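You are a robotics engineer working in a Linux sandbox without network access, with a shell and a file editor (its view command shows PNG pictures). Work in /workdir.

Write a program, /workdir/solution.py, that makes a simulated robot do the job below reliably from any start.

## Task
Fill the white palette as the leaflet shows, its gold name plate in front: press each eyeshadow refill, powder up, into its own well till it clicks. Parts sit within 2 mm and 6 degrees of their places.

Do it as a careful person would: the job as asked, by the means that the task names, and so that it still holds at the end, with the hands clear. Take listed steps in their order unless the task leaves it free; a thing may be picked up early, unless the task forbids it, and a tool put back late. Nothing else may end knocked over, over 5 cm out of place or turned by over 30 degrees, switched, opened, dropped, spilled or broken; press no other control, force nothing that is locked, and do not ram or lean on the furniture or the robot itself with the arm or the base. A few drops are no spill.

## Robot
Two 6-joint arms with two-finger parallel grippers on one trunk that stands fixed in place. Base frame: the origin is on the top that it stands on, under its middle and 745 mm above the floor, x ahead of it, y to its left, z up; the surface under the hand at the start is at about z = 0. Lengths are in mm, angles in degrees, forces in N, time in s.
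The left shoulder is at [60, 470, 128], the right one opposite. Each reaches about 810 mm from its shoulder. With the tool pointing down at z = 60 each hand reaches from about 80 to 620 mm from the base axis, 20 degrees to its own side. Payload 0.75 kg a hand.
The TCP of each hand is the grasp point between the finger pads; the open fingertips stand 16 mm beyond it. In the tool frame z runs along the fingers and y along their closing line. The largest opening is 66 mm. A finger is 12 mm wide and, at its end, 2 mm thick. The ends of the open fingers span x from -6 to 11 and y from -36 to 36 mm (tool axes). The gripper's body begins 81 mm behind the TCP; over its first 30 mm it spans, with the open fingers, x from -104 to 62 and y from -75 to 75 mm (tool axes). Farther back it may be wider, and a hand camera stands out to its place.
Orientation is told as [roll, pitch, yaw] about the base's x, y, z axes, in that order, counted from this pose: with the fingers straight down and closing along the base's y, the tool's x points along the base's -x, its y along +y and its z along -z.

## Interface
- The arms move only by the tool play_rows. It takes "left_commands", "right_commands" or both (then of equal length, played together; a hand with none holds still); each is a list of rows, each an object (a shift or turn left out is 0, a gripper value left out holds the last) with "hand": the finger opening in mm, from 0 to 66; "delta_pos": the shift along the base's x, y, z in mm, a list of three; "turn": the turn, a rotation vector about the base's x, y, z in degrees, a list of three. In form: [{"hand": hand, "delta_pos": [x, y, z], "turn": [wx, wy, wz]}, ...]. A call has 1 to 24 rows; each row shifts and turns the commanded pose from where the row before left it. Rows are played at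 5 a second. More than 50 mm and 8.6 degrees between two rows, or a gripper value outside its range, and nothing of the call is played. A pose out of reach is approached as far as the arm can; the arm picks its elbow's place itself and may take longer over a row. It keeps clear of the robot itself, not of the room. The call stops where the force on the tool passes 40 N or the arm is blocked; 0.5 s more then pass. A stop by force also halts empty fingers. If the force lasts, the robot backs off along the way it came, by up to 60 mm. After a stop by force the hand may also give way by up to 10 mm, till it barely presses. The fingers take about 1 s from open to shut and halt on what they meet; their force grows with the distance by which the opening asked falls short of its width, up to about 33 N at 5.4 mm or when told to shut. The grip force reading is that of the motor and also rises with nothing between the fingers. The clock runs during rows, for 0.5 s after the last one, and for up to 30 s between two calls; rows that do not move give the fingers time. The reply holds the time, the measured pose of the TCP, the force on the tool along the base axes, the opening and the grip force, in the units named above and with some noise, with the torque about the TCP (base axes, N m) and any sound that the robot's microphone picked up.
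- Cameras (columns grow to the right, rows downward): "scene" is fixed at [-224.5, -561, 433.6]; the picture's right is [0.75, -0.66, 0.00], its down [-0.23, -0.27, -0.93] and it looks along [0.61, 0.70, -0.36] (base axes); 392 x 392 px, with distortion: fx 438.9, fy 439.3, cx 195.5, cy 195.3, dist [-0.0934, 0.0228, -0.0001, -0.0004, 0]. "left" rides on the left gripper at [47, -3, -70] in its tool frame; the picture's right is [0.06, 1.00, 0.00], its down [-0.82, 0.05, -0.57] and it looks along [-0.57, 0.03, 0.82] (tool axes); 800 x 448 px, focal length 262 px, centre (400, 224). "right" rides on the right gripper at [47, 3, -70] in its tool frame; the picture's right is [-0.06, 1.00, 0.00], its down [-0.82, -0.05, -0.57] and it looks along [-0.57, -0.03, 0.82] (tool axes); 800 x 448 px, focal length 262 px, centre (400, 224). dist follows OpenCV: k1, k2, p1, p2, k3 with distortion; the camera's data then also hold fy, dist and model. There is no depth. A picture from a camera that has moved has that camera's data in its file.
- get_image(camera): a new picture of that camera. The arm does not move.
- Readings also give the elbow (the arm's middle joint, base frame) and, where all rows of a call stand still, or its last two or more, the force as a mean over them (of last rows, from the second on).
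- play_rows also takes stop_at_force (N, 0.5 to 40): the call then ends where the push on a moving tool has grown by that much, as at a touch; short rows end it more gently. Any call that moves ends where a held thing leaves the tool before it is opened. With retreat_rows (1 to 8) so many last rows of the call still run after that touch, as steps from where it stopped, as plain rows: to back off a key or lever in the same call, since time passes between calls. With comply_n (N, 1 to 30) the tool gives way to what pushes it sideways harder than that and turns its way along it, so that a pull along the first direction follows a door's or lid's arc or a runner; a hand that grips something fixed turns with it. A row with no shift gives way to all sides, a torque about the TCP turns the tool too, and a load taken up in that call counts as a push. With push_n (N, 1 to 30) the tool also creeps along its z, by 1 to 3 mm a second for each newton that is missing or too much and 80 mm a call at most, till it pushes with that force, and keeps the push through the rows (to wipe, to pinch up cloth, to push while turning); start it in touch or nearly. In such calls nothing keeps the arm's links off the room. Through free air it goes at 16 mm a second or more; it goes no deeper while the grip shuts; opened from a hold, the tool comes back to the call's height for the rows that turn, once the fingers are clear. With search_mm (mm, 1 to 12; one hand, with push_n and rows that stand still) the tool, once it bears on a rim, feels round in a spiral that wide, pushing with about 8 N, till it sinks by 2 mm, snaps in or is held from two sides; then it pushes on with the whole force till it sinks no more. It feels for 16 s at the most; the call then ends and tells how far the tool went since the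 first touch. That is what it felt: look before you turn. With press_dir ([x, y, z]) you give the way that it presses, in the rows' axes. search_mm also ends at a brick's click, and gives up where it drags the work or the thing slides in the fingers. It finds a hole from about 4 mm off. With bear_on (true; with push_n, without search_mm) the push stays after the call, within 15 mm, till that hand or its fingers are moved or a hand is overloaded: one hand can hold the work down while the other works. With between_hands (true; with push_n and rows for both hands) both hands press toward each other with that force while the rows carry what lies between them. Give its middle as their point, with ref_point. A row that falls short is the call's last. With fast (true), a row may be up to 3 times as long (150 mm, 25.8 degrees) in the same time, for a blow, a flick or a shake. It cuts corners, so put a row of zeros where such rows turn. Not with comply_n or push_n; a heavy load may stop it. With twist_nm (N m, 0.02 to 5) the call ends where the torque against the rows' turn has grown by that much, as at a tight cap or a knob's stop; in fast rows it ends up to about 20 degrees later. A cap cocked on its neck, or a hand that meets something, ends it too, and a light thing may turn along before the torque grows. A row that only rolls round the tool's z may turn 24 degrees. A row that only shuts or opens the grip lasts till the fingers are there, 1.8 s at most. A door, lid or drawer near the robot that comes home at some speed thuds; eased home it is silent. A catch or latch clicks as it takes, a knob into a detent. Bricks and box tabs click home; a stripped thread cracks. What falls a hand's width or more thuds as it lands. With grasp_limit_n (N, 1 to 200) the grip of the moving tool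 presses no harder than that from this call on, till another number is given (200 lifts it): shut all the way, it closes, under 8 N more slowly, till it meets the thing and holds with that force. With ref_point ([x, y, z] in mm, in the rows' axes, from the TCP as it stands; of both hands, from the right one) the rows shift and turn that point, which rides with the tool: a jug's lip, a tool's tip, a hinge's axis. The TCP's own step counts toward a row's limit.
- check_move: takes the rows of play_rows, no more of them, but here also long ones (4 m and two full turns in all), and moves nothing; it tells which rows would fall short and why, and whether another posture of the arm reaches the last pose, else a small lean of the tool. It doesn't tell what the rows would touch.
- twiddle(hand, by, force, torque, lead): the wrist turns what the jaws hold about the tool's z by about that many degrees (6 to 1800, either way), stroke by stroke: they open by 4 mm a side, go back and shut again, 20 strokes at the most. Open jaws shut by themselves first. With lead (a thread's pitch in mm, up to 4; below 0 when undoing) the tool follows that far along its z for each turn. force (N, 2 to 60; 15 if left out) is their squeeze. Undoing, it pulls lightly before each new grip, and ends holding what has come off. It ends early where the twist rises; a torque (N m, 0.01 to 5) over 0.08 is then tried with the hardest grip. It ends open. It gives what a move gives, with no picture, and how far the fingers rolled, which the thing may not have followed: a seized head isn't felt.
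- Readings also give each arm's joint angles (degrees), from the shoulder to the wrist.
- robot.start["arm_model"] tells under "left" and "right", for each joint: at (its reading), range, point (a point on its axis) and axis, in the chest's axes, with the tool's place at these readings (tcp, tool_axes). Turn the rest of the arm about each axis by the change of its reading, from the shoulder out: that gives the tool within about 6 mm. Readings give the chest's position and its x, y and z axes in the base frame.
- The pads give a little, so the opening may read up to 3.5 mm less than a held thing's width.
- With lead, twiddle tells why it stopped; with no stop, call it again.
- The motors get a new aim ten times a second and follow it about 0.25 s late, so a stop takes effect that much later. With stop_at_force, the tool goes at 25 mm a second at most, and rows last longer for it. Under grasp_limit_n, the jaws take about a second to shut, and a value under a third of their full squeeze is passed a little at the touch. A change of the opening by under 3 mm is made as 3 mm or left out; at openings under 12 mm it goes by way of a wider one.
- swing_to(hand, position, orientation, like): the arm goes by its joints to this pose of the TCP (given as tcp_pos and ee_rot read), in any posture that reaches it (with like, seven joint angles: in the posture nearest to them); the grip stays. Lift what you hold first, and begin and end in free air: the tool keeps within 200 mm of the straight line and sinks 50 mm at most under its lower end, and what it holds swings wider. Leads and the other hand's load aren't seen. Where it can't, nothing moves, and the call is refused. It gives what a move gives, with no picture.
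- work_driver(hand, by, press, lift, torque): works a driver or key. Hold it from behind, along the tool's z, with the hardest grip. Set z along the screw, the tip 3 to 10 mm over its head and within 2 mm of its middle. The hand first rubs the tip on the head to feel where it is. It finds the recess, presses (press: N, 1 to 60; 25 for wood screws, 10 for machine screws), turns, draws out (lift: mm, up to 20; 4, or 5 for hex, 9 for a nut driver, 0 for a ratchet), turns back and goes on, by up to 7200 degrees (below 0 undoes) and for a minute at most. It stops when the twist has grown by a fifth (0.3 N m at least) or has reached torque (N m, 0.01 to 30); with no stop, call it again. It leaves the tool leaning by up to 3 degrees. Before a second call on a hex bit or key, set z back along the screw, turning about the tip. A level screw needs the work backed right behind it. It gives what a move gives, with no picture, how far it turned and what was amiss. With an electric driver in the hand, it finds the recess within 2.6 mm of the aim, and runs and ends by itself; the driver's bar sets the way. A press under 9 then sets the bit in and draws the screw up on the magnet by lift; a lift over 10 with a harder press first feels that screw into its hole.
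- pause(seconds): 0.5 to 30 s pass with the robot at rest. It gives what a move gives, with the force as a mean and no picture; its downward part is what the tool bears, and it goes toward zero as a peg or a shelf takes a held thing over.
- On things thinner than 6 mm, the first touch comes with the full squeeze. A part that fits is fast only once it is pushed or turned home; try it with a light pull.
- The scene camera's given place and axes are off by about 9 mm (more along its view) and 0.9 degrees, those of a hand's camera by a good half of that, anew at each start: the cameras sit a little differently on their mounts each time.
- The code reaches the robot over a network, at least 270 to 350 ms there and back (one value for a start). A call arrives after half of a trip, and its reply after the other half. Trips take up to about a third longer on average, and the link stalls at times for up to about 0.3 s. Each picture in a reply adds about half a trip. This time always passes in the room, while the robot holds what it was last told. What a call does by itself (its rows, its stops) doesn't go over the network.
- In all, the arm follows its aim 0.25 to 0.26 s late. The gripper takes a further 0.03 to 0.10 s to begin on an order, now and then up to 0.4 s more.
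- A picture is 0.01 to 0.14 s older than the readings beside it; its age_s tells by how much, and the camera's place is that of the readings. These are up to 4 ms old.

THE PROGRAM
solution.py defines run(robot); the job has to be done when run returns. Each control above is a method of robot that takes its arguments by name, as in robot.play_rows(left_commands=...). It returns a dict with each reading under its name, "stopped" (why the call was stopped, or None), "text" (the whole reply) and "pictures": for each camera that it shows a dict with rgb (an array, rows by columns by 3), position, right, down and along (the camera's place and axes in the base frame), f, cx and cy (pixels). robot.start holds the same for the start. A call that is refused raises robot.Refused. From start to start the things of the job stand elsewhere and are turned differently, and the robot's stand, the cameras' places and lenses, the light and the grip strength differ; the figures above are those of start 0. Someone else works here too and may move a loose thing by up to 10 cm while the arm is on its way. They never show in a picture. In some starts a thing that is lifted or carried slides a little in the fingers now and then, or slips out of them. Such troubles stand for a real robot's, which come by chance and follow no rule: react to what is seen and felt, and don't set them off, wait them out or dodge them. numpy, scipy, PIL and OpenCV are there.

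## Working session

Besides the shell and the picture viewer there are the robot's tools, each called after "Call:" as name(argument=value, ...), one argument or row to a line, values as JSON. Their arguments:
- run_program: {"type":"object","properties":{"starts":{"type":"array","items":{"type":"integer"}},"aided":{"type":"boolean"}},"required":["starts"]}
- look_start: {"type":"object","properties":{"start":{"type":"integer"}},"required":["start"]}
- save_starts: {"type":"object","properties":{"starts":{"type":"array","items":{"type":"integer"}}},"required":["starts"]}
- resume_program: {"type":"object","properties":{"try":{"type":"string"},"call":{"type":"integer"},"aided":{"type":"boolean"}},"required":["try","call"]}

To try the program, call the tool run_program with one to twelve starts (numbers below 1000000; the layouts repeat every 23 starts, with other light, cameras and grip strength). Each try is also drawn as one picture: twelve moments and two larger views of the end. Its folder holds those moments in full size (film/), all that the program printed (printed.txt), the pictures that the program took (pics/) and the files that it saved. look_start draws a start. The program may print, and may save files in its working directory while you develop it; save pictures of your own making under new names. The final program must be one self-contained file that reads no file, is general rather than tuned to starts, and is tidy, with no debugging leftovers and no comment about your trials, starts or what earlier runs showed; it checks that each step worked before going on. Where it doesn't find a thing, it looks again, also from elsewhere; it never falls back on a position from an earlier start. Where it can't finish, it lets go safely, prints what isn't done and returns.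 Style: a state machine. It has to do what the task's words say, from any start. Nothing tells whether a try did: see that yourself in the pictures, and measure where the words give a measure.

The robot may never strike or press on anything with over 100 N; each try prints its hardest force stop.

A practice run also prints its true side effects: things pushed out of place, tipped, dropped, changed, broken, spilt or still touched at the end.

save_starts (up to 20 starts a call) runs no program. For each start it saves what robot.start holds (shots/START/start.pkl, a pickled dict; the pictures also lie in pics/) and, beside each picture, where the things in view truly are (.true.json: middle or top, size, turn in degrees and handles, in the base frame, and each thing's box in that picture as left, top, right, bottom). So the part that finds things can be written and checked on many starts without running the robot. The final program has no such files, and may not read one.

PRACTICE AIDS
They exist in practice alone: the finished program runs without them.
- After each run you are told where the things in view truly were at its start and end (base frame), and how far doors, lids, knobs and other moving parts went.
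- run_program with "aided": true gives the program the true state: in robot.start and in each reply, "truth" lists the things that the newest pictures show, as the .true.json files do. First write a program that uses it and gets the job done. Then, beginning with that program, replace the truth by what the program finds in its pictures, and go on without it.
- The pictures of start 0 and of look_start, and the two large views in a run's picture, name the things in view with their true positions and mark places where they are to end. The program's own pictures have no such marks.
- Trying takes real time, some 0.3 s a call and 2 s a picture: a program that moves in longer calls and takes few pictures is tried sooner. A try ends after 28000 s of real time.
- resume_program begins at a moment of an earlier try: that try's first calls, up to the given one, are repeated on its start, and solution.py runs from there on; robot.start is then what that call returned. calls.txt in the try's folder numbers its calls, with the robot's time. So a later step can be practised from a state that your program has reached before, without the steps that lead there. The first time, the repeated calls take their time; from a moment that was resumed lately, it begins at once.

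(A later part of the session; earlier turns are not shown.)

Call:
run_program(
  starts=[596,598,599,600,603,608,612,614],
  aided=true,
)

```text
start 596: the program ran to its end; ended at 1049 s after 401 calls; force stops 0; side effects: none; picture: runs/032_start596/film.png
truly, at the start (base frame, mm): white refill palette middle [297.0, -90.0, 17.0], turned -90.0 degrees; cream eyeshadow refill middle [365.0, -315.0, 16.0], turned -90.0 degrees; pink eyeshadow refill middle [245.0, 65.0, 16.0], turned -90.0 degrees; gold eyeshadow refill middle [238.0, -229.0, 16.0], turned 167.0 degrees; orange eyeshadow refill middle [365.0, 135.0, 16.0], turned -90.0 degrees; red eyeshadow refill middle [365.0, 65.0, 16.0], turned -90.0 degrees; purple eyeshadow refill middle [245.0, -315.0, 16.0], turned -90.0 degrees; teal eyeshadow refill middle [245.0, 135.0, 16.0], turned -90.0 degrees; brown eyeshadow refill middle [381.0, -231.0, 16.0], turned -57.0 degrees; black eyeshadow refill middle [305.0, 100.0, 16.0], turned -90.0 degrees; grey work board middle [325.0, -90.0, 5.0], turned -90.0 degrees; palette leaflet middle [595.0, -89.0, 133.0], turned -90.0 degrees
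truly, at the end (base frame, mm): white refill palette middle [312.0, -73.0, 17.0], turned -90.0 degrees; cream eyeshadow refill middle [366.0, -27.0, 25.0], turned 1.0 degrees; pink eyeshadow refill middle [366.0, -73.0, 25.0], turned -90.0 degrees; gold eyeshadow refill middle [328.0, -182.0, 24.0], turned -177.0 degrees; orange eyeshadow refill middle [320.0, -27.0, 25.0], turned -90.0 degrees; red eyeshadow refill middle [320.0, -73.0, 25.0], turned -91.0 degrees; purple eyeshadow refill middle [321.0, -119.0, 25.0], turned -1.0 degrees; teal eyeshadow refill middle [274.0, -27.0, 25.0], turned -91.0 degrees; brown eyeshadow refill middle [274.0, -73.0, 25.0], turned 91.0 degrees; black eyeshadow refill middle [275.0, -119.0, 25.0], turned -91.0 degrees; grey work board middle [325.0, -90.0, 5.0], turned -90.0 degrees
line_up: the held thing left the tool
carry: the held thing left the tool
line_up: the held thing left the tool
Not done: well 1, its refill was not found lying powder up.
calls 401 t 1049 cpu 212

start 598: the program ran to its end; ended at 725 s after 326 calls; force stops 0; side effects: none; picture: runs/032_start598/film.png
truly, at the start (base frame, mm): white refill palette middle [279.0, 9.0, 17.0], turned -105.0 degrees; cream eyeshadow refill middle [365.0, -215.0, 16.0], turned -90.0 degrees; pink eyeshadow refill middle [245.0, 165.0, 16.0], turned -90.0 degrees; gold eyeshadow refill middle [245.0, -145.0, 16.0], turned -90.0 degrees; orange eyeshadow refill middle [365.0, 235.0, 16.0], turned -90.0 degrees; red eyeshadow refill middle [348.0, 176.0, 16.0], turned -179.0 degrees; purple eyeshadow refill middle [245.0, -215.0, 16.0], turned -90.0 degrees; teal eyeshadow refill middle [248.0, 246.0, 16.0], turned 117.0 degrees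; brown eyeshadow refill middle [365.0, -145.0, 16.0], turned -90.0 degrees; black eyeshadow refill middle [305.0, 200.0, 16.0], turned -90.0 degrees; grey work board middle [325.0, 10.0, 5.0], turned -90.0 degrees; palette leaflet middle [592.0, 10.0, 133.0], turned -90.0 degrees
truly, at the end (base frame, mm): white refill palette middle [292.0, 7.0, 17.0], turned -87.0 degrees; cream eyeshadow refill middle [343.0, 56.0, 25.0], turned -86.0 degrees; pink eyeshadow refill middle [345.0, 10.0, 25.0], turned -87.0 degrees; gold eyeshadow refill middle [348.0, -36.0, 25.0], turned -87.0 degrees; orange eyeshadow refill middle [297.0, 53.0, 25.0], turned -176.0 degrees; red eyeshadow refill middle [300.0, 7.0, 25.0], turned -176.0 degrees; purple eyeshadow refill middle [302.0, -39.0, 25.0], turned -86.0 degrees; teal eyeshadow refill middle [251.0, 51.0, 25.0], turned 94.0 degrees; brown eyeshadow refill middle [254.0, 5.0, 25.0], turned -88.0 degrees; black eyeshadow refill middle [256.0, -41.0, 25.0], turned -86.0 degrees
carry: the held thing left the tool
line_up: the held thing left the tool
line_up: the held thing left the tool
All refills have clicked into their wells.
calls 326 t 725 cpu 96

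start 599: the program ran to its end; ended at 1452 s after 560 calls; force stops 0; side effects: none; picture: runs/032_start599/film.png
truly, at the start (base frame, mm): white refill palette middle [278.0, 60.0, 17.0], turned -60.0 degrees; cream eyeshadow refill middle [365.0, -165.0, 16.0], turned -90.0 degrees; pink eyeshadow refill middle [245.0, 215.0, 16.0], turned -90.0 degrees; gold eyeshadow refill middle [242.0, -107.0, 16.0], turned -159.0 degrees; orange eyeshadow refill middle [365.0, 285.0, 16.0], turned -90.0 degrees; red eyeshadow refill middle [365.0, 215.0, 16.0], turned -90.0 degrees; purple eyeshadow refill middle [245.0, -165.0, 16.0], turned -90.0 degrees; teal eyeshadow refill middle [239.0, 303.0, 16.0], turned 35.0 degrees; brown eyeshadow refill middle [365.0, -95.0, 16.0], turned -90.0 degrees; black eyeshadow refill middle [305.0, 250.0, 16.0], turned -90.0 degrees; grey work board middle [325.0, 60.0, 5.0], turned -90.0 degrees; palette leaflet middle [597.0, 60.0, 133.0], turned -90.0 degrees
truly, at the end (base frame, mm): white refill palette middle [290.0, 52.0, 17.0], turned -90.0 degrees; cream eyeshadow refill middle [344.0, 98.0, 25.0], turned -90.0 degrees; pink eyeshadow refill middle [344.0, 52.0, 25.0], turned -90.0 degrees; gold eyeshadow refill middle [344.0, 6.0, 25.0], turned -179.0 degrees; orange eyeshadow refill middle [298.0, 98.0, 25.0], turned 180.0 degrees; red eyeshadow refill middle [298.0, 52.0, 25.0], turned -180.0 degrees; purple eyeshadow refill middle [298.0, 6.0, 25.0], turned -90.0 degrees; teal eyeshadow refill middle [222.0, 166.0, 16.0], turned -8.0 degrees; brown eyeshadow refill middle [252.0, 51.0, 31.0], turned -174.0 degrees; black eyeshadow refill middle [252.0, 6.0, 25.0], turned 89.0 degrees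; grey work board middle [325.0, 60.0, 5.0], turned -90.0 degrees
take_refill: the refill is not where it was
line_up: the held thing left the tool
carry: the left arm stopped: stopped in row 18 (left hand): the held thing left the tool; the commanded pose is now the measured one
carry: the held thing left the tool
take_refill: the fingers missed the refill
line_up: the held thing left the tool
Not done: well 8, its refill was not found lying powder up.
Not done: well 9, its refill was not found lying powder up.
calls 560 t 1452 cpu 254

start 600: the program ran to its end; ended at 861 s after 356 calls; force stops 0; side effects: none; picture: runs/032_start600/film.png
truly, at the start (base frame, mm): white refill palette middle [297.0, -90.0, 17.0], turned -90.0 degrees; cream eyeshadow refill middle [365.0, -315.0, 16.0], turned -90.0 degrees; pink eyeshadow refill middle [228.0, 68.0, 16.0], turned 82.0 degrees; gold eyeshadow refill middle [245.0, -245.0, 16.0], turned -90.0 degrees; orange eyeshadow refill middle [365.0, 135.0, 16.0], turned -90.0 degrees; red eyeshadow refill middle [365.0, 65.0, 16.0], turned -90.0 degrees; purple eyeshadow refill middle [245.0, -315.0, 16.0], turned -90.0 degrees; teal eyeshadow refill middle [245.0, 135.0, 16.0], turned -90.0 degrees; brown eyeshadow refill middle [365.0, -245.0, 16.0], turned -90.0 degrees; black eyeshadow refill middle [305.0, 100.0, 16.0], turned -90.0 degrees; grey work board middle [325.0, -90.0, 5.0], turned -90.0 degrees; palette leaflet middle [592.0, -90.0, 133.0], turned -90.0 degrees
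truly, at the end (base frame, mm): white refill palette middle [313.0, -69.0, 17.0], turned -89.0 degrees; cream eyeshadow refill middle [366.0, -21.0, 25.0], turned 0.0 degrees; pink eyeshadow refill middle [367.0, -67.0, 25.0], turned 90.0 degrees; gold eyeshadow refill middle [368.0, -113.0, 25.0], turned -89.0 degrees; orange eyeshadow refill middle [320.0, -23.0, 25.0], turned -89.0 degrees; red eyeshadow refill middle [321.0, -69.0, 25.0], turned -89.0 degrees; purple eyeshadow refill middle [322.0, -115.0, 25.0], turned 0.0 degrees; teal eyeshadow refill middle [248.0, 1.0, 40.0], turned -145.0 degrees; brown eyeshadow refill middle [275.0, -70.0, 25.0], turned 1.0 degrees; black eyeshadow refill middle [276.0, -116.0, 25.0], turned -89.0 degrees; grey work board middle [325.0, -90.0, 5.0], turned -90.0 degrees
carry: the held thing left the tool
line_up: the held thing left the tool
line_up: the held thing left the tool
Not done: well 9, its refill was not found lying powder up.
calls 356 t 861 cpu 160

start 603: the program ran to its end; ended at 995 s after 398 calls; force stops 0; side effects: none; picture: runs/032_start603/film.png
truly, at the start (base frame, mm): white refill palette middle [297.0, -40.0, 17.0], turned -90.0 degrees; cream eyeshadow refill middle [380.0, -259.0, 16.0], turned 161.0 degrees; pink eyeshadow refill middle [245.0, 115.0, 16.0], turned -90.0 degrees; gold eyeshadow refill middle [253.0, -191.0, 16.0], turned -60.0 degrees; orange eyeshadow refill middle [365.0, 185.0, 16.0], turned -90.0 degrees; red eyeshadow refill middle [365.0, 115.0, 16.0], turned -90.0 degrees; purple eyeshadow refill middle [245.0, -265.0, 16.0], turned -90.0 degrees; teal eyeshadow refill middle [245.0, 185.0, 16.0], turned -90.0 degrees; brown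 eyeshadow refill middle [365.0, -195.0, 16.0], turned -90.0 degrees; black eyeshadow refill middle [305.0, 150.0, 16.0], turned -90.0 degrees; grey work board middle [325.0, -40.0, 5.0], turned -90.0 degrees; palette leaflet middle [592.0, -40.0, 133.0], turned -90.0 degrees
truly, at the end (base frame, mm): white refill palette middle [311.0, -43.0, 17.0], turned -89.0 degrees; cream eyeshadow refill middle [364.0, 4.0, 25.0], turned -178.0 degrees; pink eyeshadow refill middle [365.0, -42.0, 25.0], turned -89.0 degrees; gold eyeshadow refill middle [332.0, -153.0, 16.0], turned 16.0 degrees; orange eyeshadow refill middle [318.0, 3.0, 25.0], turned -88.0 degrees; red eyeshadow refill middle [319.0, -43.0, 25.0], turned -88.0 degrees; purple eyeshadow refill middle [320.0, -89.0, 25.0], turned -89.0 degrees; teal eyeshadow refill middle [272.0, 2.0, 25.0], turned 2.0 degrees; brown eyeshadow refill middle [273.0, -44.0, 25.0], turned 1.0 degrees; black eyeshadow refill middle [274.0, -90.0, 25.0], turned -89.0 degrees
carry: the held thing left the tool
line_up: the held thing left the tool
line_up: the held thing left the tool
Not done: well 1, its refill was not found lying powder up.
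calls 398 t 995 cpu 200

start 608: the program ran to its end; ended at 654 s after 313 calls; force stops 0; side effects: none; picture: runs/032_start608/film.png
truly, at the start (base frame, mm): white refill palette middle [296.0, 125.0, 17.0], turned 76.0 degrees; cream eyeshadow refill middle [368.0, -95.0, 16.0], turned -149.0 degrees; pink eyeshadow refill middle [245.0, 265.0, 16.0], turned -90.0 degrees; gold eyeshadow refill middle [245.0, -45.0, 16.0], turned -90.0 degrees; orange eyeshadow refill middle [365.0, 335.0, 16.0], turned -90.0 degrees; red eyeshadow refill middle [353.0, 264.0, 16.0], turned 92.0 degrees; purple eyeshadow refill middle [245.0, -115.0, 16.0], turned -90.0 degrees; teal eyeshadow refill middle [245.0, 335.0, 16.0], turned -90.0 degrees; brown eyeshadow refill middle [365.0, -45.0, 16.0], turned -90.0 degrees; black eyeshadow refill middle [305.0, 300.0, 16.0], turned -90.0 degrees; grey work board middle [325.0, 110.0, 5.0], turned -90.0 degrees; palette leaflet middle [592.0, 110.0, 133.0], turned -90.0 degrees
truly, at the end (base frame, mm): white refill palette middle [310.0, 106.0, 17.0], turned -94.0 degrees; cream eyeshadow refill middle [366.0, 148.0, 25.0], turned -94.0 degrees; pink eyeshadow refill middle [363.0, 102.0, 25.0], turned -94.0 degrees; gold eyeshadow refill middle [360.0, 56.0, 25.0], turned -94.0 degrees; orange eyeshadow refill middle [321.0, 151.0, 25.0], turned 177.0 degrees; red eyeshadow refill middle [318.0, 105.0, 25.0], turned -4.0 degrees; purple eyeshadow refill middle [314.0, 60.0, 25.0], turned -94.0 degrees; teal eyeshadow refill middle [275.0, 154.0, 25.0], turned 177.0 degrees; brown eyeshadow refill middle [272.0, 109.0, 25.0], turned -94.0 degrees; black eyeshadow refill middle [269.0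, 63.0, 25.0], turned 177.0 degrees; grey work board middle [325.0, 109.0, 5.0], turned -90.0 degrees
carry: the held thing left the tool
line_up: the held thing left the tool
line_up: the held thing left the tool
All refills have clicked into their wells.
calls 313 t 654 cpu 98

start 612: the program ran to its end; ended at 890 s after 373 calls; force stops 0; side effects: none; picture: runs/032_start612/film.png
truly, at the start (base frame, mm): white refill palette middle [297.0, 60.0, 17.0], turned -90.0 degrees; cream eyeshadow refill middle [365.0, -165.0, 16.0], turned -90.0 degrees; pink eyeshadow refill middle [253.0, 231.0, 16.0], turned 28.0 degrees; gold eyeshadow refill middle [245.0, -95.0, 16.0], turned -90.0 degrees; orange eyeshadow refill middle [365.0, 285.0, 16.0], turned -90.0 degrees; red eyeshadow refill middle [378.0, 224.0, 16.0], turned 54.0 degrees; purple eyeshadow refill middle [259.0, -175.0, 16.0], turned -157.0 degrees; teal eyeshadow refill middle [245.0, 285.0, 16.0], turned -90.0 degrees; brown eyeshadow refill middle [365.0, -95.0, 16.0], turned -90.0 degrees; black eyeshadow refill middle [305.0, 250.0, 16.0], turned -90.0 degrees; grey work board middle [325.0, 60.0, 5.0], turned -90.0 degrees; palette leaflet middle [596.0, 74.0, 133.0], turned -91.0 degrees
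truly, at the end (base frame, mm): white refill palette middle [310.0, 52.0, 17.0], turned -91.0 degrees; cream eyeshadow refill middle [365.0, 97.0, 25.0], turned -1.0 degrees; pink eyeshadow refill middle [364.0, 51.0, 25.0], turned -1.0 degrees; gold eyeshadow refill middle [363.0, 5.0, 25.0], turned -91.0 degrees; orange eyeshadow refill middle [319.0, 98.0, 25.0], turned 179.0 degrees; red eyeshadow refill middle [318.0, 52.0, 25.0], turned -1.0 degrees; purple eyeshadow refill middle [317.0, 6.0, 25.0], turned -92.0 degrees; teal eyeshadow refill middle [238.0, 180.0, 16.0], turned -180.0 degrees; brown eyeshadow refill middle [272.0, 53.0, 25.0], turned -92.0 degrees; black eyeshadow refill middle [271.0, 7.0, 25.0], turned 180.0 degrees; grey work board middle [325.0, 60.0, 5.0], turned -90.0 degrees
line_up: the held thing left the tool
carry: the held thing left the tool
carry: the left arm stopped: stopped in row 22 (left hand): the held thing left the tool; the commanded pose is now the measured one
Not done: well 9, its refill was not found lying powder up.
calls 373 t 890 cpu 132

start 614: the program ran to its end; ended at 674 s after 318 calls; force stops 0; side effects: none; picture: runs/032_start614/film.png
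truly, at the start (base frame, mm): white refill palette middle [297.0, 110.0, 17.0], turned -90.0 degrees; cream eyeshadow refill middle [365.0, -115.0, 16.0], turned -90.0 degrees; pink eyeshadow refill middle [245.0, 265.0, 16.0], turned -90.0 degrees; gold eyeshadow refill middle [264.0, -38.0, 16.0], turned 11.0 degrees; orange eyeshadow refill middle [382.0, 319.0, 16.0], turned -91.0 degrees; red eyeshadow refill middle [367.0, 250.0, 16.0], turned -131.0 degrees; purple eyeshadow refill middle [245.0, -115.0, 16.0], turned -90.0 degrees; teal eyeshadow refill middle [245.0, 335.0, 16.0], turned -90.0 degrees; brown eyeshadow refill middle [365.0, -45.0, 16.0], turned -90.0 degrees; black eyeshadow refill middle [305.0, 300.0, 16.0], turned -90.0 degrees; grey work board middle [325.0, 110.0, 5.0], turned -90.0 degrees; palette leaflet middle [592.0, 110.0, 133.0], turned -90.0 degrees
truly, at the end (base frame, mm): white refill palette middle [317.0, 85.0, 17.0], turned -92.0 degrees; cream eyeshadow refill middle [373.0, 129.0, 25.0], turned -93.0 degrees; pink eyeshadow refill middle [371.0, 83.0, 25.0], turned -92.0 degrees; gold eyeshadow refill middle [369.0, 37.0, 25.0], turned -2.0 degrees; orange eyeshadow refill middle [327.0, 131.0, 25.0], turned 178.0 degrees; red eyeshadow refill middle [325.0, 85.0, 25.0], turned 178.0 degrees; purple eyeshadow refill middle [323.0, 39.0, 25.0], turned -92.0 degrees; teal eyeshadow refill middle [281.0, 133.0, 25.0], turned 178.0 degrees; brown eyeshadow refill middle [279.0, 87.0, 25.0], turned -91.0 degrees; black eyeshadow refill middle [277.0, 41.0, 25.0], turned 179.0 degrees; grey work board middle [325.0, 109.0, 5.0], turned -90.0 degrees
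line_up: the held thing left the tool
carry: the held thing left the tool
line_up: the held thing left the tool
All refills have clicked into their wells.
calls 318 t 674 cpu 96
```

```bash
cd /workdir; ls; ls runs | tail -20; wc -l src/*.py; cat dev/build.sh; cat dev/sm.sh
```

```text
dev
pics
runs
shots
solution.py
src
src_026
src_028
src_030
start0
030_start472
030_start473
030_start474
030_start475
030_start476
030_start477
030_start478
030_start479
030_start480
030_start481
030_start482
031_start481
032_start596
032_start598
032_start599
032_start600
032_start603
032_start608
032_start612
032_start614
  260 src/a_base.py
  324 src/b_see.py
  276 src/c_arm.py
  555 src/d_job.py
 1415 total
#!/bin/sh
# usage: build.sh [extra dev files]
cd /workdir && cat src/a_base.py src/b_see.py src/c_arm.py src/d_job.py "$@" > solution.py && python3 -c "import ast;ast.parse(open('solution.py').read())" && wc -l solution.py
#!/bin/sh
# short state summary of runs
for r in "$@"; do echo "== $r"; python3 - "$r" <<'PY'
import sys,re
out=[];last=None
for l in open(f'/workdir/runs/{sys.argv[1]}/trace.txt'):
    m=re.match(r'\[(\d+) (\d+)s\] (\w+) (\w*) (\w+)',l)
    if m:
        if m[4]!=last: out.append(f'\n{m[4]}[{m[1]}]:'); last=m[4]
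        out.append({'take_refill':'take','locate':'loc','insert':'ins','line_up':'lu'}.get(m[3],m[3].upper() if m[3] not in('carry','press') else m[3])+('' if m[3] not in('take_refill','press') else '/'+m[5][0]))
    elif 'TROUBLE' in l or 'REFUSED' in l: out.append('<'+l.strip()[:110]+'>')
    elif 'heard' in l: out.append(re.search(r"heard: ([^']*)",l)[1])
    elif re.match(r'\s+pal \d+ False',l): out.append('nopal'+l.split()[1])
    elif re.match(r'\s+hold False',l): out.append('NOHOLD')
    elif re.match(r'\s+lies \w+ False',l): out.append('nolies')
    elif re.match(r'\s+plan \(',l):
        p=l.split('(')[1].replace("'",'').replace(')','').split(', '); s=f'({p[2]},{p[3]}{p[4].strip()[:1]})'
        if out[-1][0]=='(': out[-1]=s
        else: out.append(s)
print(' '.join(out))
PY
done
```

```bash
cd /workdir; cat src/d_job.py
```

```text
# ---------------------------------------------------------------- planning a carry

LEANS = {0: 0.0, 12: 0.5, 24: 1.6, 33: 4.0}  # a leaning hand reaches farther, at that cost
RELAY_COST = 3.0  # of setting a refill down for the other hand
UNSURE_COST = 12.0  # of going straight to the well with a refill that did not lie flat on the board
GRIP_DEPTH = 5.5  # of the fingertips below the powder
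SEAT = pose(t=[0, 0, STANDS_OUT])
QUARTERS = [pose(yawed(angle)) for angle in (0, 90, 180, 270)]

# The refill goes in tilted, its lowest corner first, and slides into the well's corner, which sets it right.
# Each stage gives how far that corner is short of the well's corner and how high it is above the palette.
TILT = 9.0
OVER, NEAR, DIP, IN = [(15, 36)], [(13, 25), (9, 13)], [(5.5, -2.5)], [(2.5, -4.5), (-0.5, -6), (-2, -9.2)]


def grasp(refill, lean):
    return refill @ hand_at([0, 0, lean / 20 - GRIP_DEPTH], 0, lean)


def grip_depth(held):
    """How far below the powder the fingertips' lower corners are. Too deep, they keep the refill out of its well."""
    return -apply(inv(held), FINGER[:2])[:, 2].min()


def between_fingers(held):
    """A refill's pose in the tool frame once the fingers have centred and squared it."""
    pitch = np.degrees(np.arctan2(-held[0, 2], -held[2, 2]))
    return pose(turn([0, pitch, 0]) @ DOWN, held[:3, 3] * [1, 0, 1])


def insertion(arm, well, held, stages):
    """The hand's poses at these stages. The leading corner is the one farthest from the shoulder."""
    away = np.r_[np.sign((well[:3, 3] - arm.shoulder) @ well[:3, :2]), 0]
    R = turn(TILT * np.cross([0, 0, 1], away))
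    corner = R @ (15 * away - [0, 0, REFILL_HEIGHT])
    return [well @ pose(R, (WELL_HALF - short) * away + [0, 0, height] - corner) @ inv(held) for short, height in stages]


def cheapest(options):
    return min(options, key=lambda option: option[0], default=(np.inf, None))


def way_into(arm, well, held):
    """The cost and the pose of the well, counted from the side from which the arm fills it best."""
    def strain(side):
        over, down = insertion(arm, side, held, OVER + IN[-1:])
        return arm.strain(over, down, raised(down, 25))

    return cheapest((strain(well @ Q), well @ Q) for Q in QUARTERS)


def way_onto(arm, spots, held):
    """The cost and the pose of the first of the spots on which the arm can set its refill down."""
    for spot in spots:
        cost, place = cheapest((arm.strain(raised(spot @ Q, 40) @ inv(held)), spot @ Q) for Q in QUARTERS)
        if cost < np.inf:
            return cost, place
    return np.inf, None


def finger_room(hand, opening, obstacles):
    """How far the open fingers stay from the obstacles, each a top's pose with its half sizes."""
    outline = [[x, side * (opening / 2 + y), z] for x in (-3, 3, 9) for side in (-1, 1) for y, z in ((0, 16), (2, 16), (6, 9))]
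    points = apply(hand, outline)
    return min(gap(T, half, points[points[:, 2] < T[2, 3] - 1]).min(initial=20) for T, half in obstacles)


@dataclass
class Pick:
    arm: Arm
    refill: np.ndarray  # counted from the side that the hand faces
    lean: float
    opening: float
    relay: bool


# ---------------------------------------------------------------- the job

FACING = -90.0  # the palette's yaw with its name plate toward the robot
WALL_GRIPS = [hand_at([0, -15, -5], 0), hand_at([0, -15, -5], 180), hand_at([23, 7, -5], 90), hand_at([-23, 7, -5], -90)]
POSTS = [(230, 170, 170), (290, 20, 170), (370, 190, 160), (200, 60, 190), (300, 130, 150), (220, 290, 170), (380, 300, 160)]
MOST_PRESSES = 3
MOST_TRIES = 14
MOST_TROUBLES = 40


class Job:
    """The state machine. Each state is a method that returns the next one; any Trouble leads to recover."""

    def __init__(self, robot):
        self.robot = robot
        self.sounds = []
        self.arms = [Arm(robot, side, self.sounds) for side in ('right', 'left')]
        self.arm = self.arms[0]  # the one at work
        self.leaflet = None  # the printed shade for each well
        self.misprint = {}  # for each well, how its refill's shade differs from the printed one
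        self.palette = None
        self.loose = {}  # for each well, the last sighting of its refill
        self.first_places = {}  # for each well, where its refill lay on the board at first
        self.filled = set()  # the wells that hold their refills
        self.clicked = set()
        self.given_up = {}
        self.k = None  # the number of the well at hand
        self.last_place = None  # of its refill
        self.pick = None
        self.held = None  # the pose, in the tool frame, of what the hand holds
        self.hold = None
        self.tries = Counter()

    def run(self):
        state = self.begin
        while state:
            try:
                state = state()
            except Trouble as trouble:
                print(f'{state.__name__}: {trouble}')
                state = self.recover if self.may_try('troubles', MOST_TROUBLES) else None
        self.finish()

    def may_try(self, what, most):
        self.tries[what] += 1
        return self.tries[what] <= most

    def use(self, arm):
        """Clears the way for that arm."""
        for other in self.arms:
            if other is not arm:
                self.arm = other
                other.park()
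        self.arm = arm

    # ---- what is known and seen

    def well(self, k):
        return self.palette @ pose(t=WELLS[k])

    def shades(self):
        return self.leaflet + (np.median(list(self.misprint.values()), 0) if len(self.misprint) > 2 else 0)

    def well_for(self, tint):
        """The well to which a refill of that shade belongs, or None."""
        unlike = unlikeness(tint, self.shades())
        return int(unlike.argmin()) if unlike.min() < 1.4 else None

    def obstacles(self):
        refills = [s.pose for k, s in self.loose.items() if k != self.k] + [self.well(k) @ SEAT for k in self.filled]
        return [(self.palette, PALETTE_HALF)] + [(T, 15.0) for T in refills]

    def free_spots(self):
        """Clear places on the part of the board over which the refills were spread, those nearest to both arms first."""
        places = np.array([self.palette[:3, 3], *self.first_places.values()])
        low, high = places.min(0) - 10, places.max(0) + 10
        points = grid(np.arange(low[0], high[0], 8), np.arange(low[1], high[1], 8), [LYING]).reshape(-1, 3)
        room = np.min([gap(T, half, points) for T, half in self.obstacles()], 0)
        reach = np.max([norm(points - arm.shoulder, axis=1) for arm in self.arms], 0)
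        best = np.argsort(reach + 8 * np.maximum(0, 38 - room))
        return [pose(self.palette[:3, :3], points[n]) for n in best[room[best] > 24][:60:6]]

    def look(self):
        view = self.arm.look()
        if self.held is not None:
            view.hidden = view.hidden_with([self.arm.tool @ self.held])
        return view

    def see_palette(self, view):
        astray = {self.k} if self.held is None and self.k not in self.loose else set()
        T = find_palette(view, self.filled, set(range(len(WELLS))) - self.filled - astray, self.palette)
        if T is not None:
            self.palette = self.arm.level(view, T)
        return T is not None

    def take_stock(self, view):
        """Notes all that the view shows: the leaflet, the palette and the refills."""
        if self.leaflet is None:
            self.leaflet = read_leaflet(view)
        palette_seen = self.see_palette(view)
        if self.palette is None or self.leaflet is None:
            return
        overview = Overview(view, self.palette)
        for sighting in sorted(overview.on_board(), key=lambda s: s.clearness):
            k = self.well_for(sighting.shade)
            if k is not None and k not in self.filled:
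                self.loose[k] = sighting
                self.first_places.setdefault(k, sighting.pose[:3, 3])
                self.misprint[k] = sighting.shade - self.leaflet[k]
        if self.k is None or self.k in self.loose or self.k in self.filled or self.held is not None:
            return
        if palette_seen and self.lies_in_well(view, self.k) and self.tries['press', self.k] < MOST_PRESSES:
            self.filled.add(self.k)
            return
        for sighting in sorted(overview.astray(self.shades()[self.k]), key=lambda s: s.clearness):
            if self.well_for(sighting.shade) == self.k:
                self.loose[self.k] = sighting

    def lies_in_well(self, view, k):
        """Whether the view shows the right refill in that well, powder up."""
        seat = self.well(k) @ SEAT
        T, clearness = measure_refill(view, [seat], 4, FLAT, whole=False)
        tint = Overview(view, self.palette).tint(T)
        return clearness > Overview.CLEAR and norm((T - seat)[:2, 3]) < 3 and unlikeness(tint, self.shades()).argmin() == k

    def holds_refill(self):
        return self.arm.shut and 25 < self.arm.opening < 34

    def heard_click(self):
        return any('snap' in sound for sound in self.sounds)

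    def check_hold(self, view):
        """Follows the refill where it has slid in the fingers. Returns whether it is still held well."""
        if not self.holds_refill():
            raise Trouble('the refill is no longer in the fingers')
        T = self.hold.follow(view)
        if T is None:
            return False
        self.held = between_fingers(inv(self.arm.tool) @ T)
        slide = difference(self.held, inv(grasp(np.eye(4), self.pick.lean)))
        return norm(slide[:3]) < 9 and norm(slide[3:]) < 15

    def poses_at(self, stages):
        """The hand's poses at these stages of the insertion, with the refill turned as it is."""
        well = squared_up(self.well(self.k), yaw_of(self.arm.now @ self.held))
        return insertion(self.arm, well, self.held, stages)

    def aside_of(self, stages):
        return norm(difference(self.poses_at(stages)[-1], self.arm.now)[:2])

    def depth_in_well(self):
        """Of the held refill's two corners beside the leading one: they stay on the rim unless it is in."""
        T = inv(self.well(self.k)) @ self.arm.now @ self.held
        heights = np.sort(apply(T, 15 * CORNERS - [0, 0, REFILL_HEIGHT])[:, 2])
        return -heights[1:3].mean() if norm(T[:2, 3]) < 7 else 0.0

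    def plan(self, arms):
        """The best way for one of the arms to take the refill at hand, or None."""
        sighting, obstacles, spots = self.loose[self.k], self.obstacles(), self.free_spots()
        options = []
        for arm, lean in itertools.product(arms, LEANS):
            held = inv(grasp(np.eye(4), lean))
            direct = way_into(arm, self.well(self.k), held)[0] + (0 if sighting.flat else UNSURE_COST)
            relay = way_onto(arm, spots[:1], held)[0] + RELAY_COST
            for refill in (sighting.pose @ Q for Q in QUARTERS):
                hand = grasp(refill, lean)
                cost = LEANS[lean] + min(direct, relay) + arm.strain(hand, raised(hand, 75))
                for opening, tight in ((44, 0), (38, 0.6)):
                    crowding = max(0, 7 - finger_room(hand, opening, obstacles)) / 2
                    options.append((cost + tight + crowding, Pick(arm, refill, lean, opening, relay < direct)))
        cost, pick = cheapest(options)
        return pick if cost < np.inf else None

    # ---- states: getting ready

    def begin(self):
        for arm in self.arms:
            self.arm = arm
            self.take_stock(arm.view_of(self.robot.start))
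        return self.survey

    def posts(self):
        """The places from which to look about: above where a refill was lost, then on both sides of the palette."""
        if self.last_place is not None:
            for turned, height in ((0, 100), (70, 120), (-70, 120)):
                point = np.r_[self.last_place[:2, 3], height]
                hands = [hand_at(point, self.arm.bearing(self.last_place) + turned, lean) for lean in LEANS]
                yield from [(self.arm, hand) for hand in hands if self.arm.strain(hand) < np.inf][:1]
        middle = np.mean([arm.now[1, 3] for arm in self.arms])
        if self.palette is None:
            yield self.arms[int(middle > 0)], hand_at([240, middle, 170])
        for (x, aside, z), arm in itertools.product(POSTS, self.arms):
            yield arm, hand_at([x, (middle if self.palette is None else self.palette[1, 3]) + arm.sign * aside, z])

    def survey(self):
        """Looks from one place after another until all that is missing has been seen."""
        wanted = set(range(len(WELLS))) - self.filled if self.k is None else {self.k}
        for arm, hand in self.posts():
            if arm.strain(hand) < np.inf:
                self.use(arm)
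                arm.travel(hand, opening=66)
                self.take_stock(self.look())
                if wanted <= self.filled | set(self.loose):
                    return self.choose
        if self.leaflet is None or self.palette is None:
            print('The palette or its leaflet was not found.')
            return None
        if self.k is not None and not self.may_try(('survey', self.k), 1):
            self.given_up[self.k] = 'its refill was not found lying powder up'
        return self.choose

    def choose(self):
        """Takes the first well of the leaflet's order that is not done."""
        if self.heard_click():
            self.filled.add(self.k)
            self.clicked.add(self.k)
        self.sounds.clear()
        if abs(wrap(yaw_of(self.palette) - FACING)) > 11 and not self.filled and self.may_try('turn', 4):
            return self.turn_palette
        k = next((k for k in range(len(WELLS)) if k not in self.clicked and k not in self.given_up), None)
        if k != self.k:
            self.k, self.last_place = k, None
        if k is None:
            return self.inspect
        if not self.may_try(k, MOST_TRIES):
            self.given_up[k] = 'its refill did not click in after many tries'
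            return self.choose
        return self.press if k in self.filled else self.locate if k in self.loose else self.survey

    def turn_palette(self):
        """Lifts the empty palette by a wall between two wells and sets it down with its name plate in front."""
        def ease(arm, hand):
            return arm.strain(self.palette @ hand, raised(self.place_for_palette() @ hand, 30)), (arm, hand)

        cost, (arm, hand) = cheapest(itertools.starmap(ease, itertools.product(self.arms, WALL_GRIPS)))
        if cost == np.inf:
            raise Trouble('the palette is out of reach')
        self.use(arm)
        for height in (90, 30):
            arm.travel(raised(self.palette @ hand, height), opening=32)
            before = self.palette
            if not self.see_palette(self.look()) or norm(difference(self.palette, before)) > height / 2:
                return self.survey
        arm.move(raised(self.palette @ hand, 12), step=6)
        arm.move(self.palette @ hand, step=5)
        arm.grip(0)
        if not 11 < arm.opening < 19:
            raise Trouble("the fingers missed the palette's wall")
        self.held = inv(arm.now) @ self.palette
        start, end = arm.now, self.place_for_palette() @ inv(self.held)
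        arm.move(raised(start, 22), raised(end, 22), step=10)
        self.palette = arm.now @ self.held
        self.let_go(PALETTE_TOP)
        arm.rise(110)
        return self.choose if self.see_palette(self.look()) else self.survey

    def place_for_palette(self):
        """The palette facing the robot where it is, or just beside that where refills are in the way."""
        refills = np.array([s.pose[:3, 3] for s in self.loose.values()]).reshape(-1, 3)
        shifts = grid(*[np.arange(-24, 25, 8)] * 2, [0]).reshape(-1, 3)
        places = [pose(yawed(FACING), self.palette[:3, 3] + shift) for shift in shifts]
        room = np.array([gap(T, PALETTE_HALF, refills).min(initial=50) for T in places])
        return places[np.argmin(norm(shifts, axis=1) / 3 - room)]

    # ---- states: one refill

    def locate(self):
        """Looks at the refill from above, with the hand that is to take it."""
        self.last_place = self.loose[self.k].pose
        self.pick = self.plan(self.arms)
        del self.loose[self.k]
        if self.pick is None:
            raise Trouble('the refill or its well is out of reach')
        self.use(self.pick.arm)
        self.arm.travel(raised(grasp(self.pick.refill, self.pick.lean), 75), opening=self.pick.opening)
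        self.take_stock(self.look())
        if self.k not in self.loose or norm((self.loose[self.k].pose - self.last_place)[:2, 3]) > 35:
            return self.choose
        self.last_place = self.loose[self.k].pose
        self.pick = self.plan([self.arm])
        return self.take_refill if self.pick else self.choose

    def take_refill(self):
        """Measures the refill from close by, grips it near its top and lifts it."""
        arm, pick, flat = self.arm, self.pick, self.loose.pop(self.k).flat

        def measure(view, refill, radius):
            refill, clearness = measure_refill(view, turned_a_little(refill), radius, BY_SIZE if flat else ANYHOW, flat)
            if clearness < Overview.CLEAR:
                raise Trouble('the refill is not where it was')
            return refill

        arm.travel(raised(grasp(pick.refill, pick.lean), 28), opening=pick.opening)
        refill = measure(self.look(), pick.refill, 10)
        for last in (False, False, True):
            hand = grasp(refill, pick.lean)
            arm.move(raised(hand, 13), step=6)
            arm.lower_to(hand, step=5, above=1.8, below=2.2)
            arm.grip(0)
            if not self.holds_refill():
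                raise Trouble('the fingers missed the refill')
            view = self.look()
            refill = measure(view, refill, 7)
            held = between_fingers(inv(arm.now) @ refill)
            if last or 2 < grip_depth(held) < 8.7:
                break
            arm.grip(pick.opening)
        self.held, self.hold = held, Hold(view, inv(view.cam) @ refill)
        arm.rise()
        return self.set_down if pick.relay else self.carry

    def set_down(self):
        """Lays the refill on a clear spot of the board, for the other hand or a better grip."""
        arm = self.arm
        for last in (False, True):
            spot = way_onto(arm, self.free_spots(), self.held)[1]
            if spot is None:
                raise Trouble('there is no clear spot within reach')
            arm.travel(raised(spot, 14 if last else 40) @ inv(self.held))
            if not last:
                view = self.look()
                self.take_stock(view)
                self.check_hold(view)
        self.last_place = spot
        self.let_go(spot[2, 3])
        arm.rise()
        self.loose[self.k] = Sighting(spot, self.shades()[self.k], 0.0, True)
        return self.choose

    def carry(self):
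        """Brings the refill, tilted, over its well."""
        cost, well = way_into(self.arm, self.well(self.k), self.held)
        if cost == np.inf or not self.may_try(('carry', self.k, self.tries[self.k]), 3):
            return self.set_down
        self.arm.travel(*insertion(self.arm, well, self.held, OVER))
        view = self.look()
        if not self.see_palette(view):
            return self.seek_palette
        if not self.check_hold(view):
            return self.set_down
        return self.line_up if self.aside_of(OVER) < 25 else self.carry

    def seek_palette(self):
        """Looks for the palette from higher up, the refill in hand."""
        self.arm.rise()
        self.arm.move(hand_at([self.palette[0, 3] - 40, self.palette[1, 3] + 60 * self.arm.sign, 140]))
        return self.carry if self.see_palette(self.look()) else self.set_down

    def line_up(self):
        """Comes down to just above the well and looks once more."""
        self.arm.move(*self.poses_at(NEAR), step=5)
        view = self.look()
        self.see_palette(view)
        if not self.check_hold(view):
            return self.set_down
        if self.aside_of(NEAR) < 8:
            return self.insert
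        self.arm.rise()
        return self.carry

    def insert(self):
        """Slides the refill into the well's corner, and lets go only where it has got in."""
        arm = self.arm
        dip, *goals = self.poses_at(DIP + IN)
        arm.lower_to(dip, step=2.5, above=1.5, below=np.inf)
        arm.move(*goals, step=2.5, down=True)
        if self.depth_in_well() < 1.5:
            arm.move(raised(goals[-1], -2), step=2.5, down=True)
        view = self.look()
        self.see_palette(view)
        if not (self.heard_click() or self.check_hold(view) and self.depth_in_well() > 0.8):
            arm.rise()
            return self.carry
        self.last_place, self.held = self.well(self.k), None
        arm.grip(39)
        self.filled.add(self.k)
        self.tries['press', self.k] = 0
        arm.rise(50)
        return self.press

    def press(self):
        """Presses on the refill's rim with both fingertips until it clicks."""
        def ease(arm, Q, lean):
            hand = Q @ hand_at([0, 0, 0], 0, lean)
            change = 1 if arm is not self.arm else abs(wrap(heading_of(self.well(self.k) @ hand) - heading_of(arm.now))) / 150
            return arm.strain(raised(self.well(self.k) @ hand, 35)) + LEANS[lean] + 2 * change, (arm, hand)

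        cost, (arm, hand) = cheapest(itertools.starmap(ease, itertools.product(self.arms, QUARTERS, LEANS)))
        if cost == np.inf:
            raise Trouble('the well is out of reach')
        self.use(arm)
        arm.travel(raised(self.well(self.k) @ hand, 24), opening=25)
        view = self.look()
        self.last_place = self.well(self.k)
        self.see_palette(view)
        if not self.lies_in_well(view, self.k) or not self.may_try(('press', self.k), MOST_PRESSES):
            self.filled.remove(self.k)
            return self.choose
        if norm((self.well(self.k) - self.last_place)[:2, 3]) > 15:
            return self.choose
        hand = self.well(self.k) @ hand
        arm.move(raised(hand, 11), step=4)
        arm.move(raised(hand, -3 * self.tries['press', self.k]), step=2.5, down=True)
        arm.rise()
        return self.choose

    # ---- states: troubles and the end

    def let_go(self, height):
        """Lowers what the hand holds until its top is at that height, and opens the fingers a little."""
        above = (self.arm.now @ self.held)[2, 3] - height
        self.held = None
        self.arm.move(raised(self.arm.now, -above - 1), step=4)
        self.arm.grip(self.arm.opening + 12)

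    def recover(self):
        """Keeps a refill that is still in the fingers; else frees the hand, so that it can look again."""
        if self.held is not None:
            self.arm.grip(0)
            if self.holds_refill() and self.may_try(('keep', self.k), 3):
                self.arm.rise()
                return self.set_down
        self.free_hand()
        return self.survey if self.k is None else self.choose

    def free_hand(self):
        """Sets down what the hand holds, a refill or the palette, and lifts the hand clear."""
        arm = self.arm
        if self.held is not None:
            self.last_place = arm.now @ self.held
            if arm.opening > 20:
                below = [T[2, 3] for T, half in self.obstacles() if gap(T, half, self.last_place[:3, 3]) < 15]
                self.let_go(max(below, default=BOARD_TOP) + REFILL_HEIGHT)
            elif arm.opening > 5:
                self.let_go(PALETTE_TOP)
            self.held = None
        elif arm.shut:
            arm.grip(min(66, arm.opening + 12))
        arm.rise()

    def inspect(self):
        """Looks at the palette from above until each well that clicked has shown its refill."""
        unseen = set(self.clicked)
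        for arm, hand in self.posts_over_palette():
            self.use(arm)
            arm.travel(hand, opening=66)
            view = self.look()
            if self.see_palette(view):
                unseen = {k for k in unseen if not self.lies_in_well(view, k)}
            if not unseen:
                break
        for k in unseen:
            self.given_up[k] = 'its refill clicked, but does not show in place'
        return None

    def posts_over_palette(self):
        x, y, _ = self.palette[:3, 3]
        posts = [(arm, hand_at([x + ahead, y + arm.sign * 20, 130])) for ahead in (-20, 30) for arm in self.arms]
        return sorted((post for post in posts if post[0].strain(post[1]) < np.inf), key=lambda post: post[0] is not self.arm)

    def finish(self):
        for step in (self.free_hand, *(arm.park for arm in self.arms)):
            try:
                step()
            except Trouble as trouble:
                print(f'finish: {trouble}')
        for k in range(len(WELLS)):
            if k in self.given_up or k not in self.clicked:
                print(f"Not done: well {k + 1}, {self.given_up.get(k, 'it was not reached')}.")
        if self.palette is not None and abs(wrap(yaw_of(self.palette) - FACING)) > 30:
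            print("Not done: the palette's name plate is not in front.")
        if len(self.clicked) == len(WELLS) and not self.given_up:
            print('All refills have clicked into their wells.')


def run(robot):
    Job(robot).run()
```

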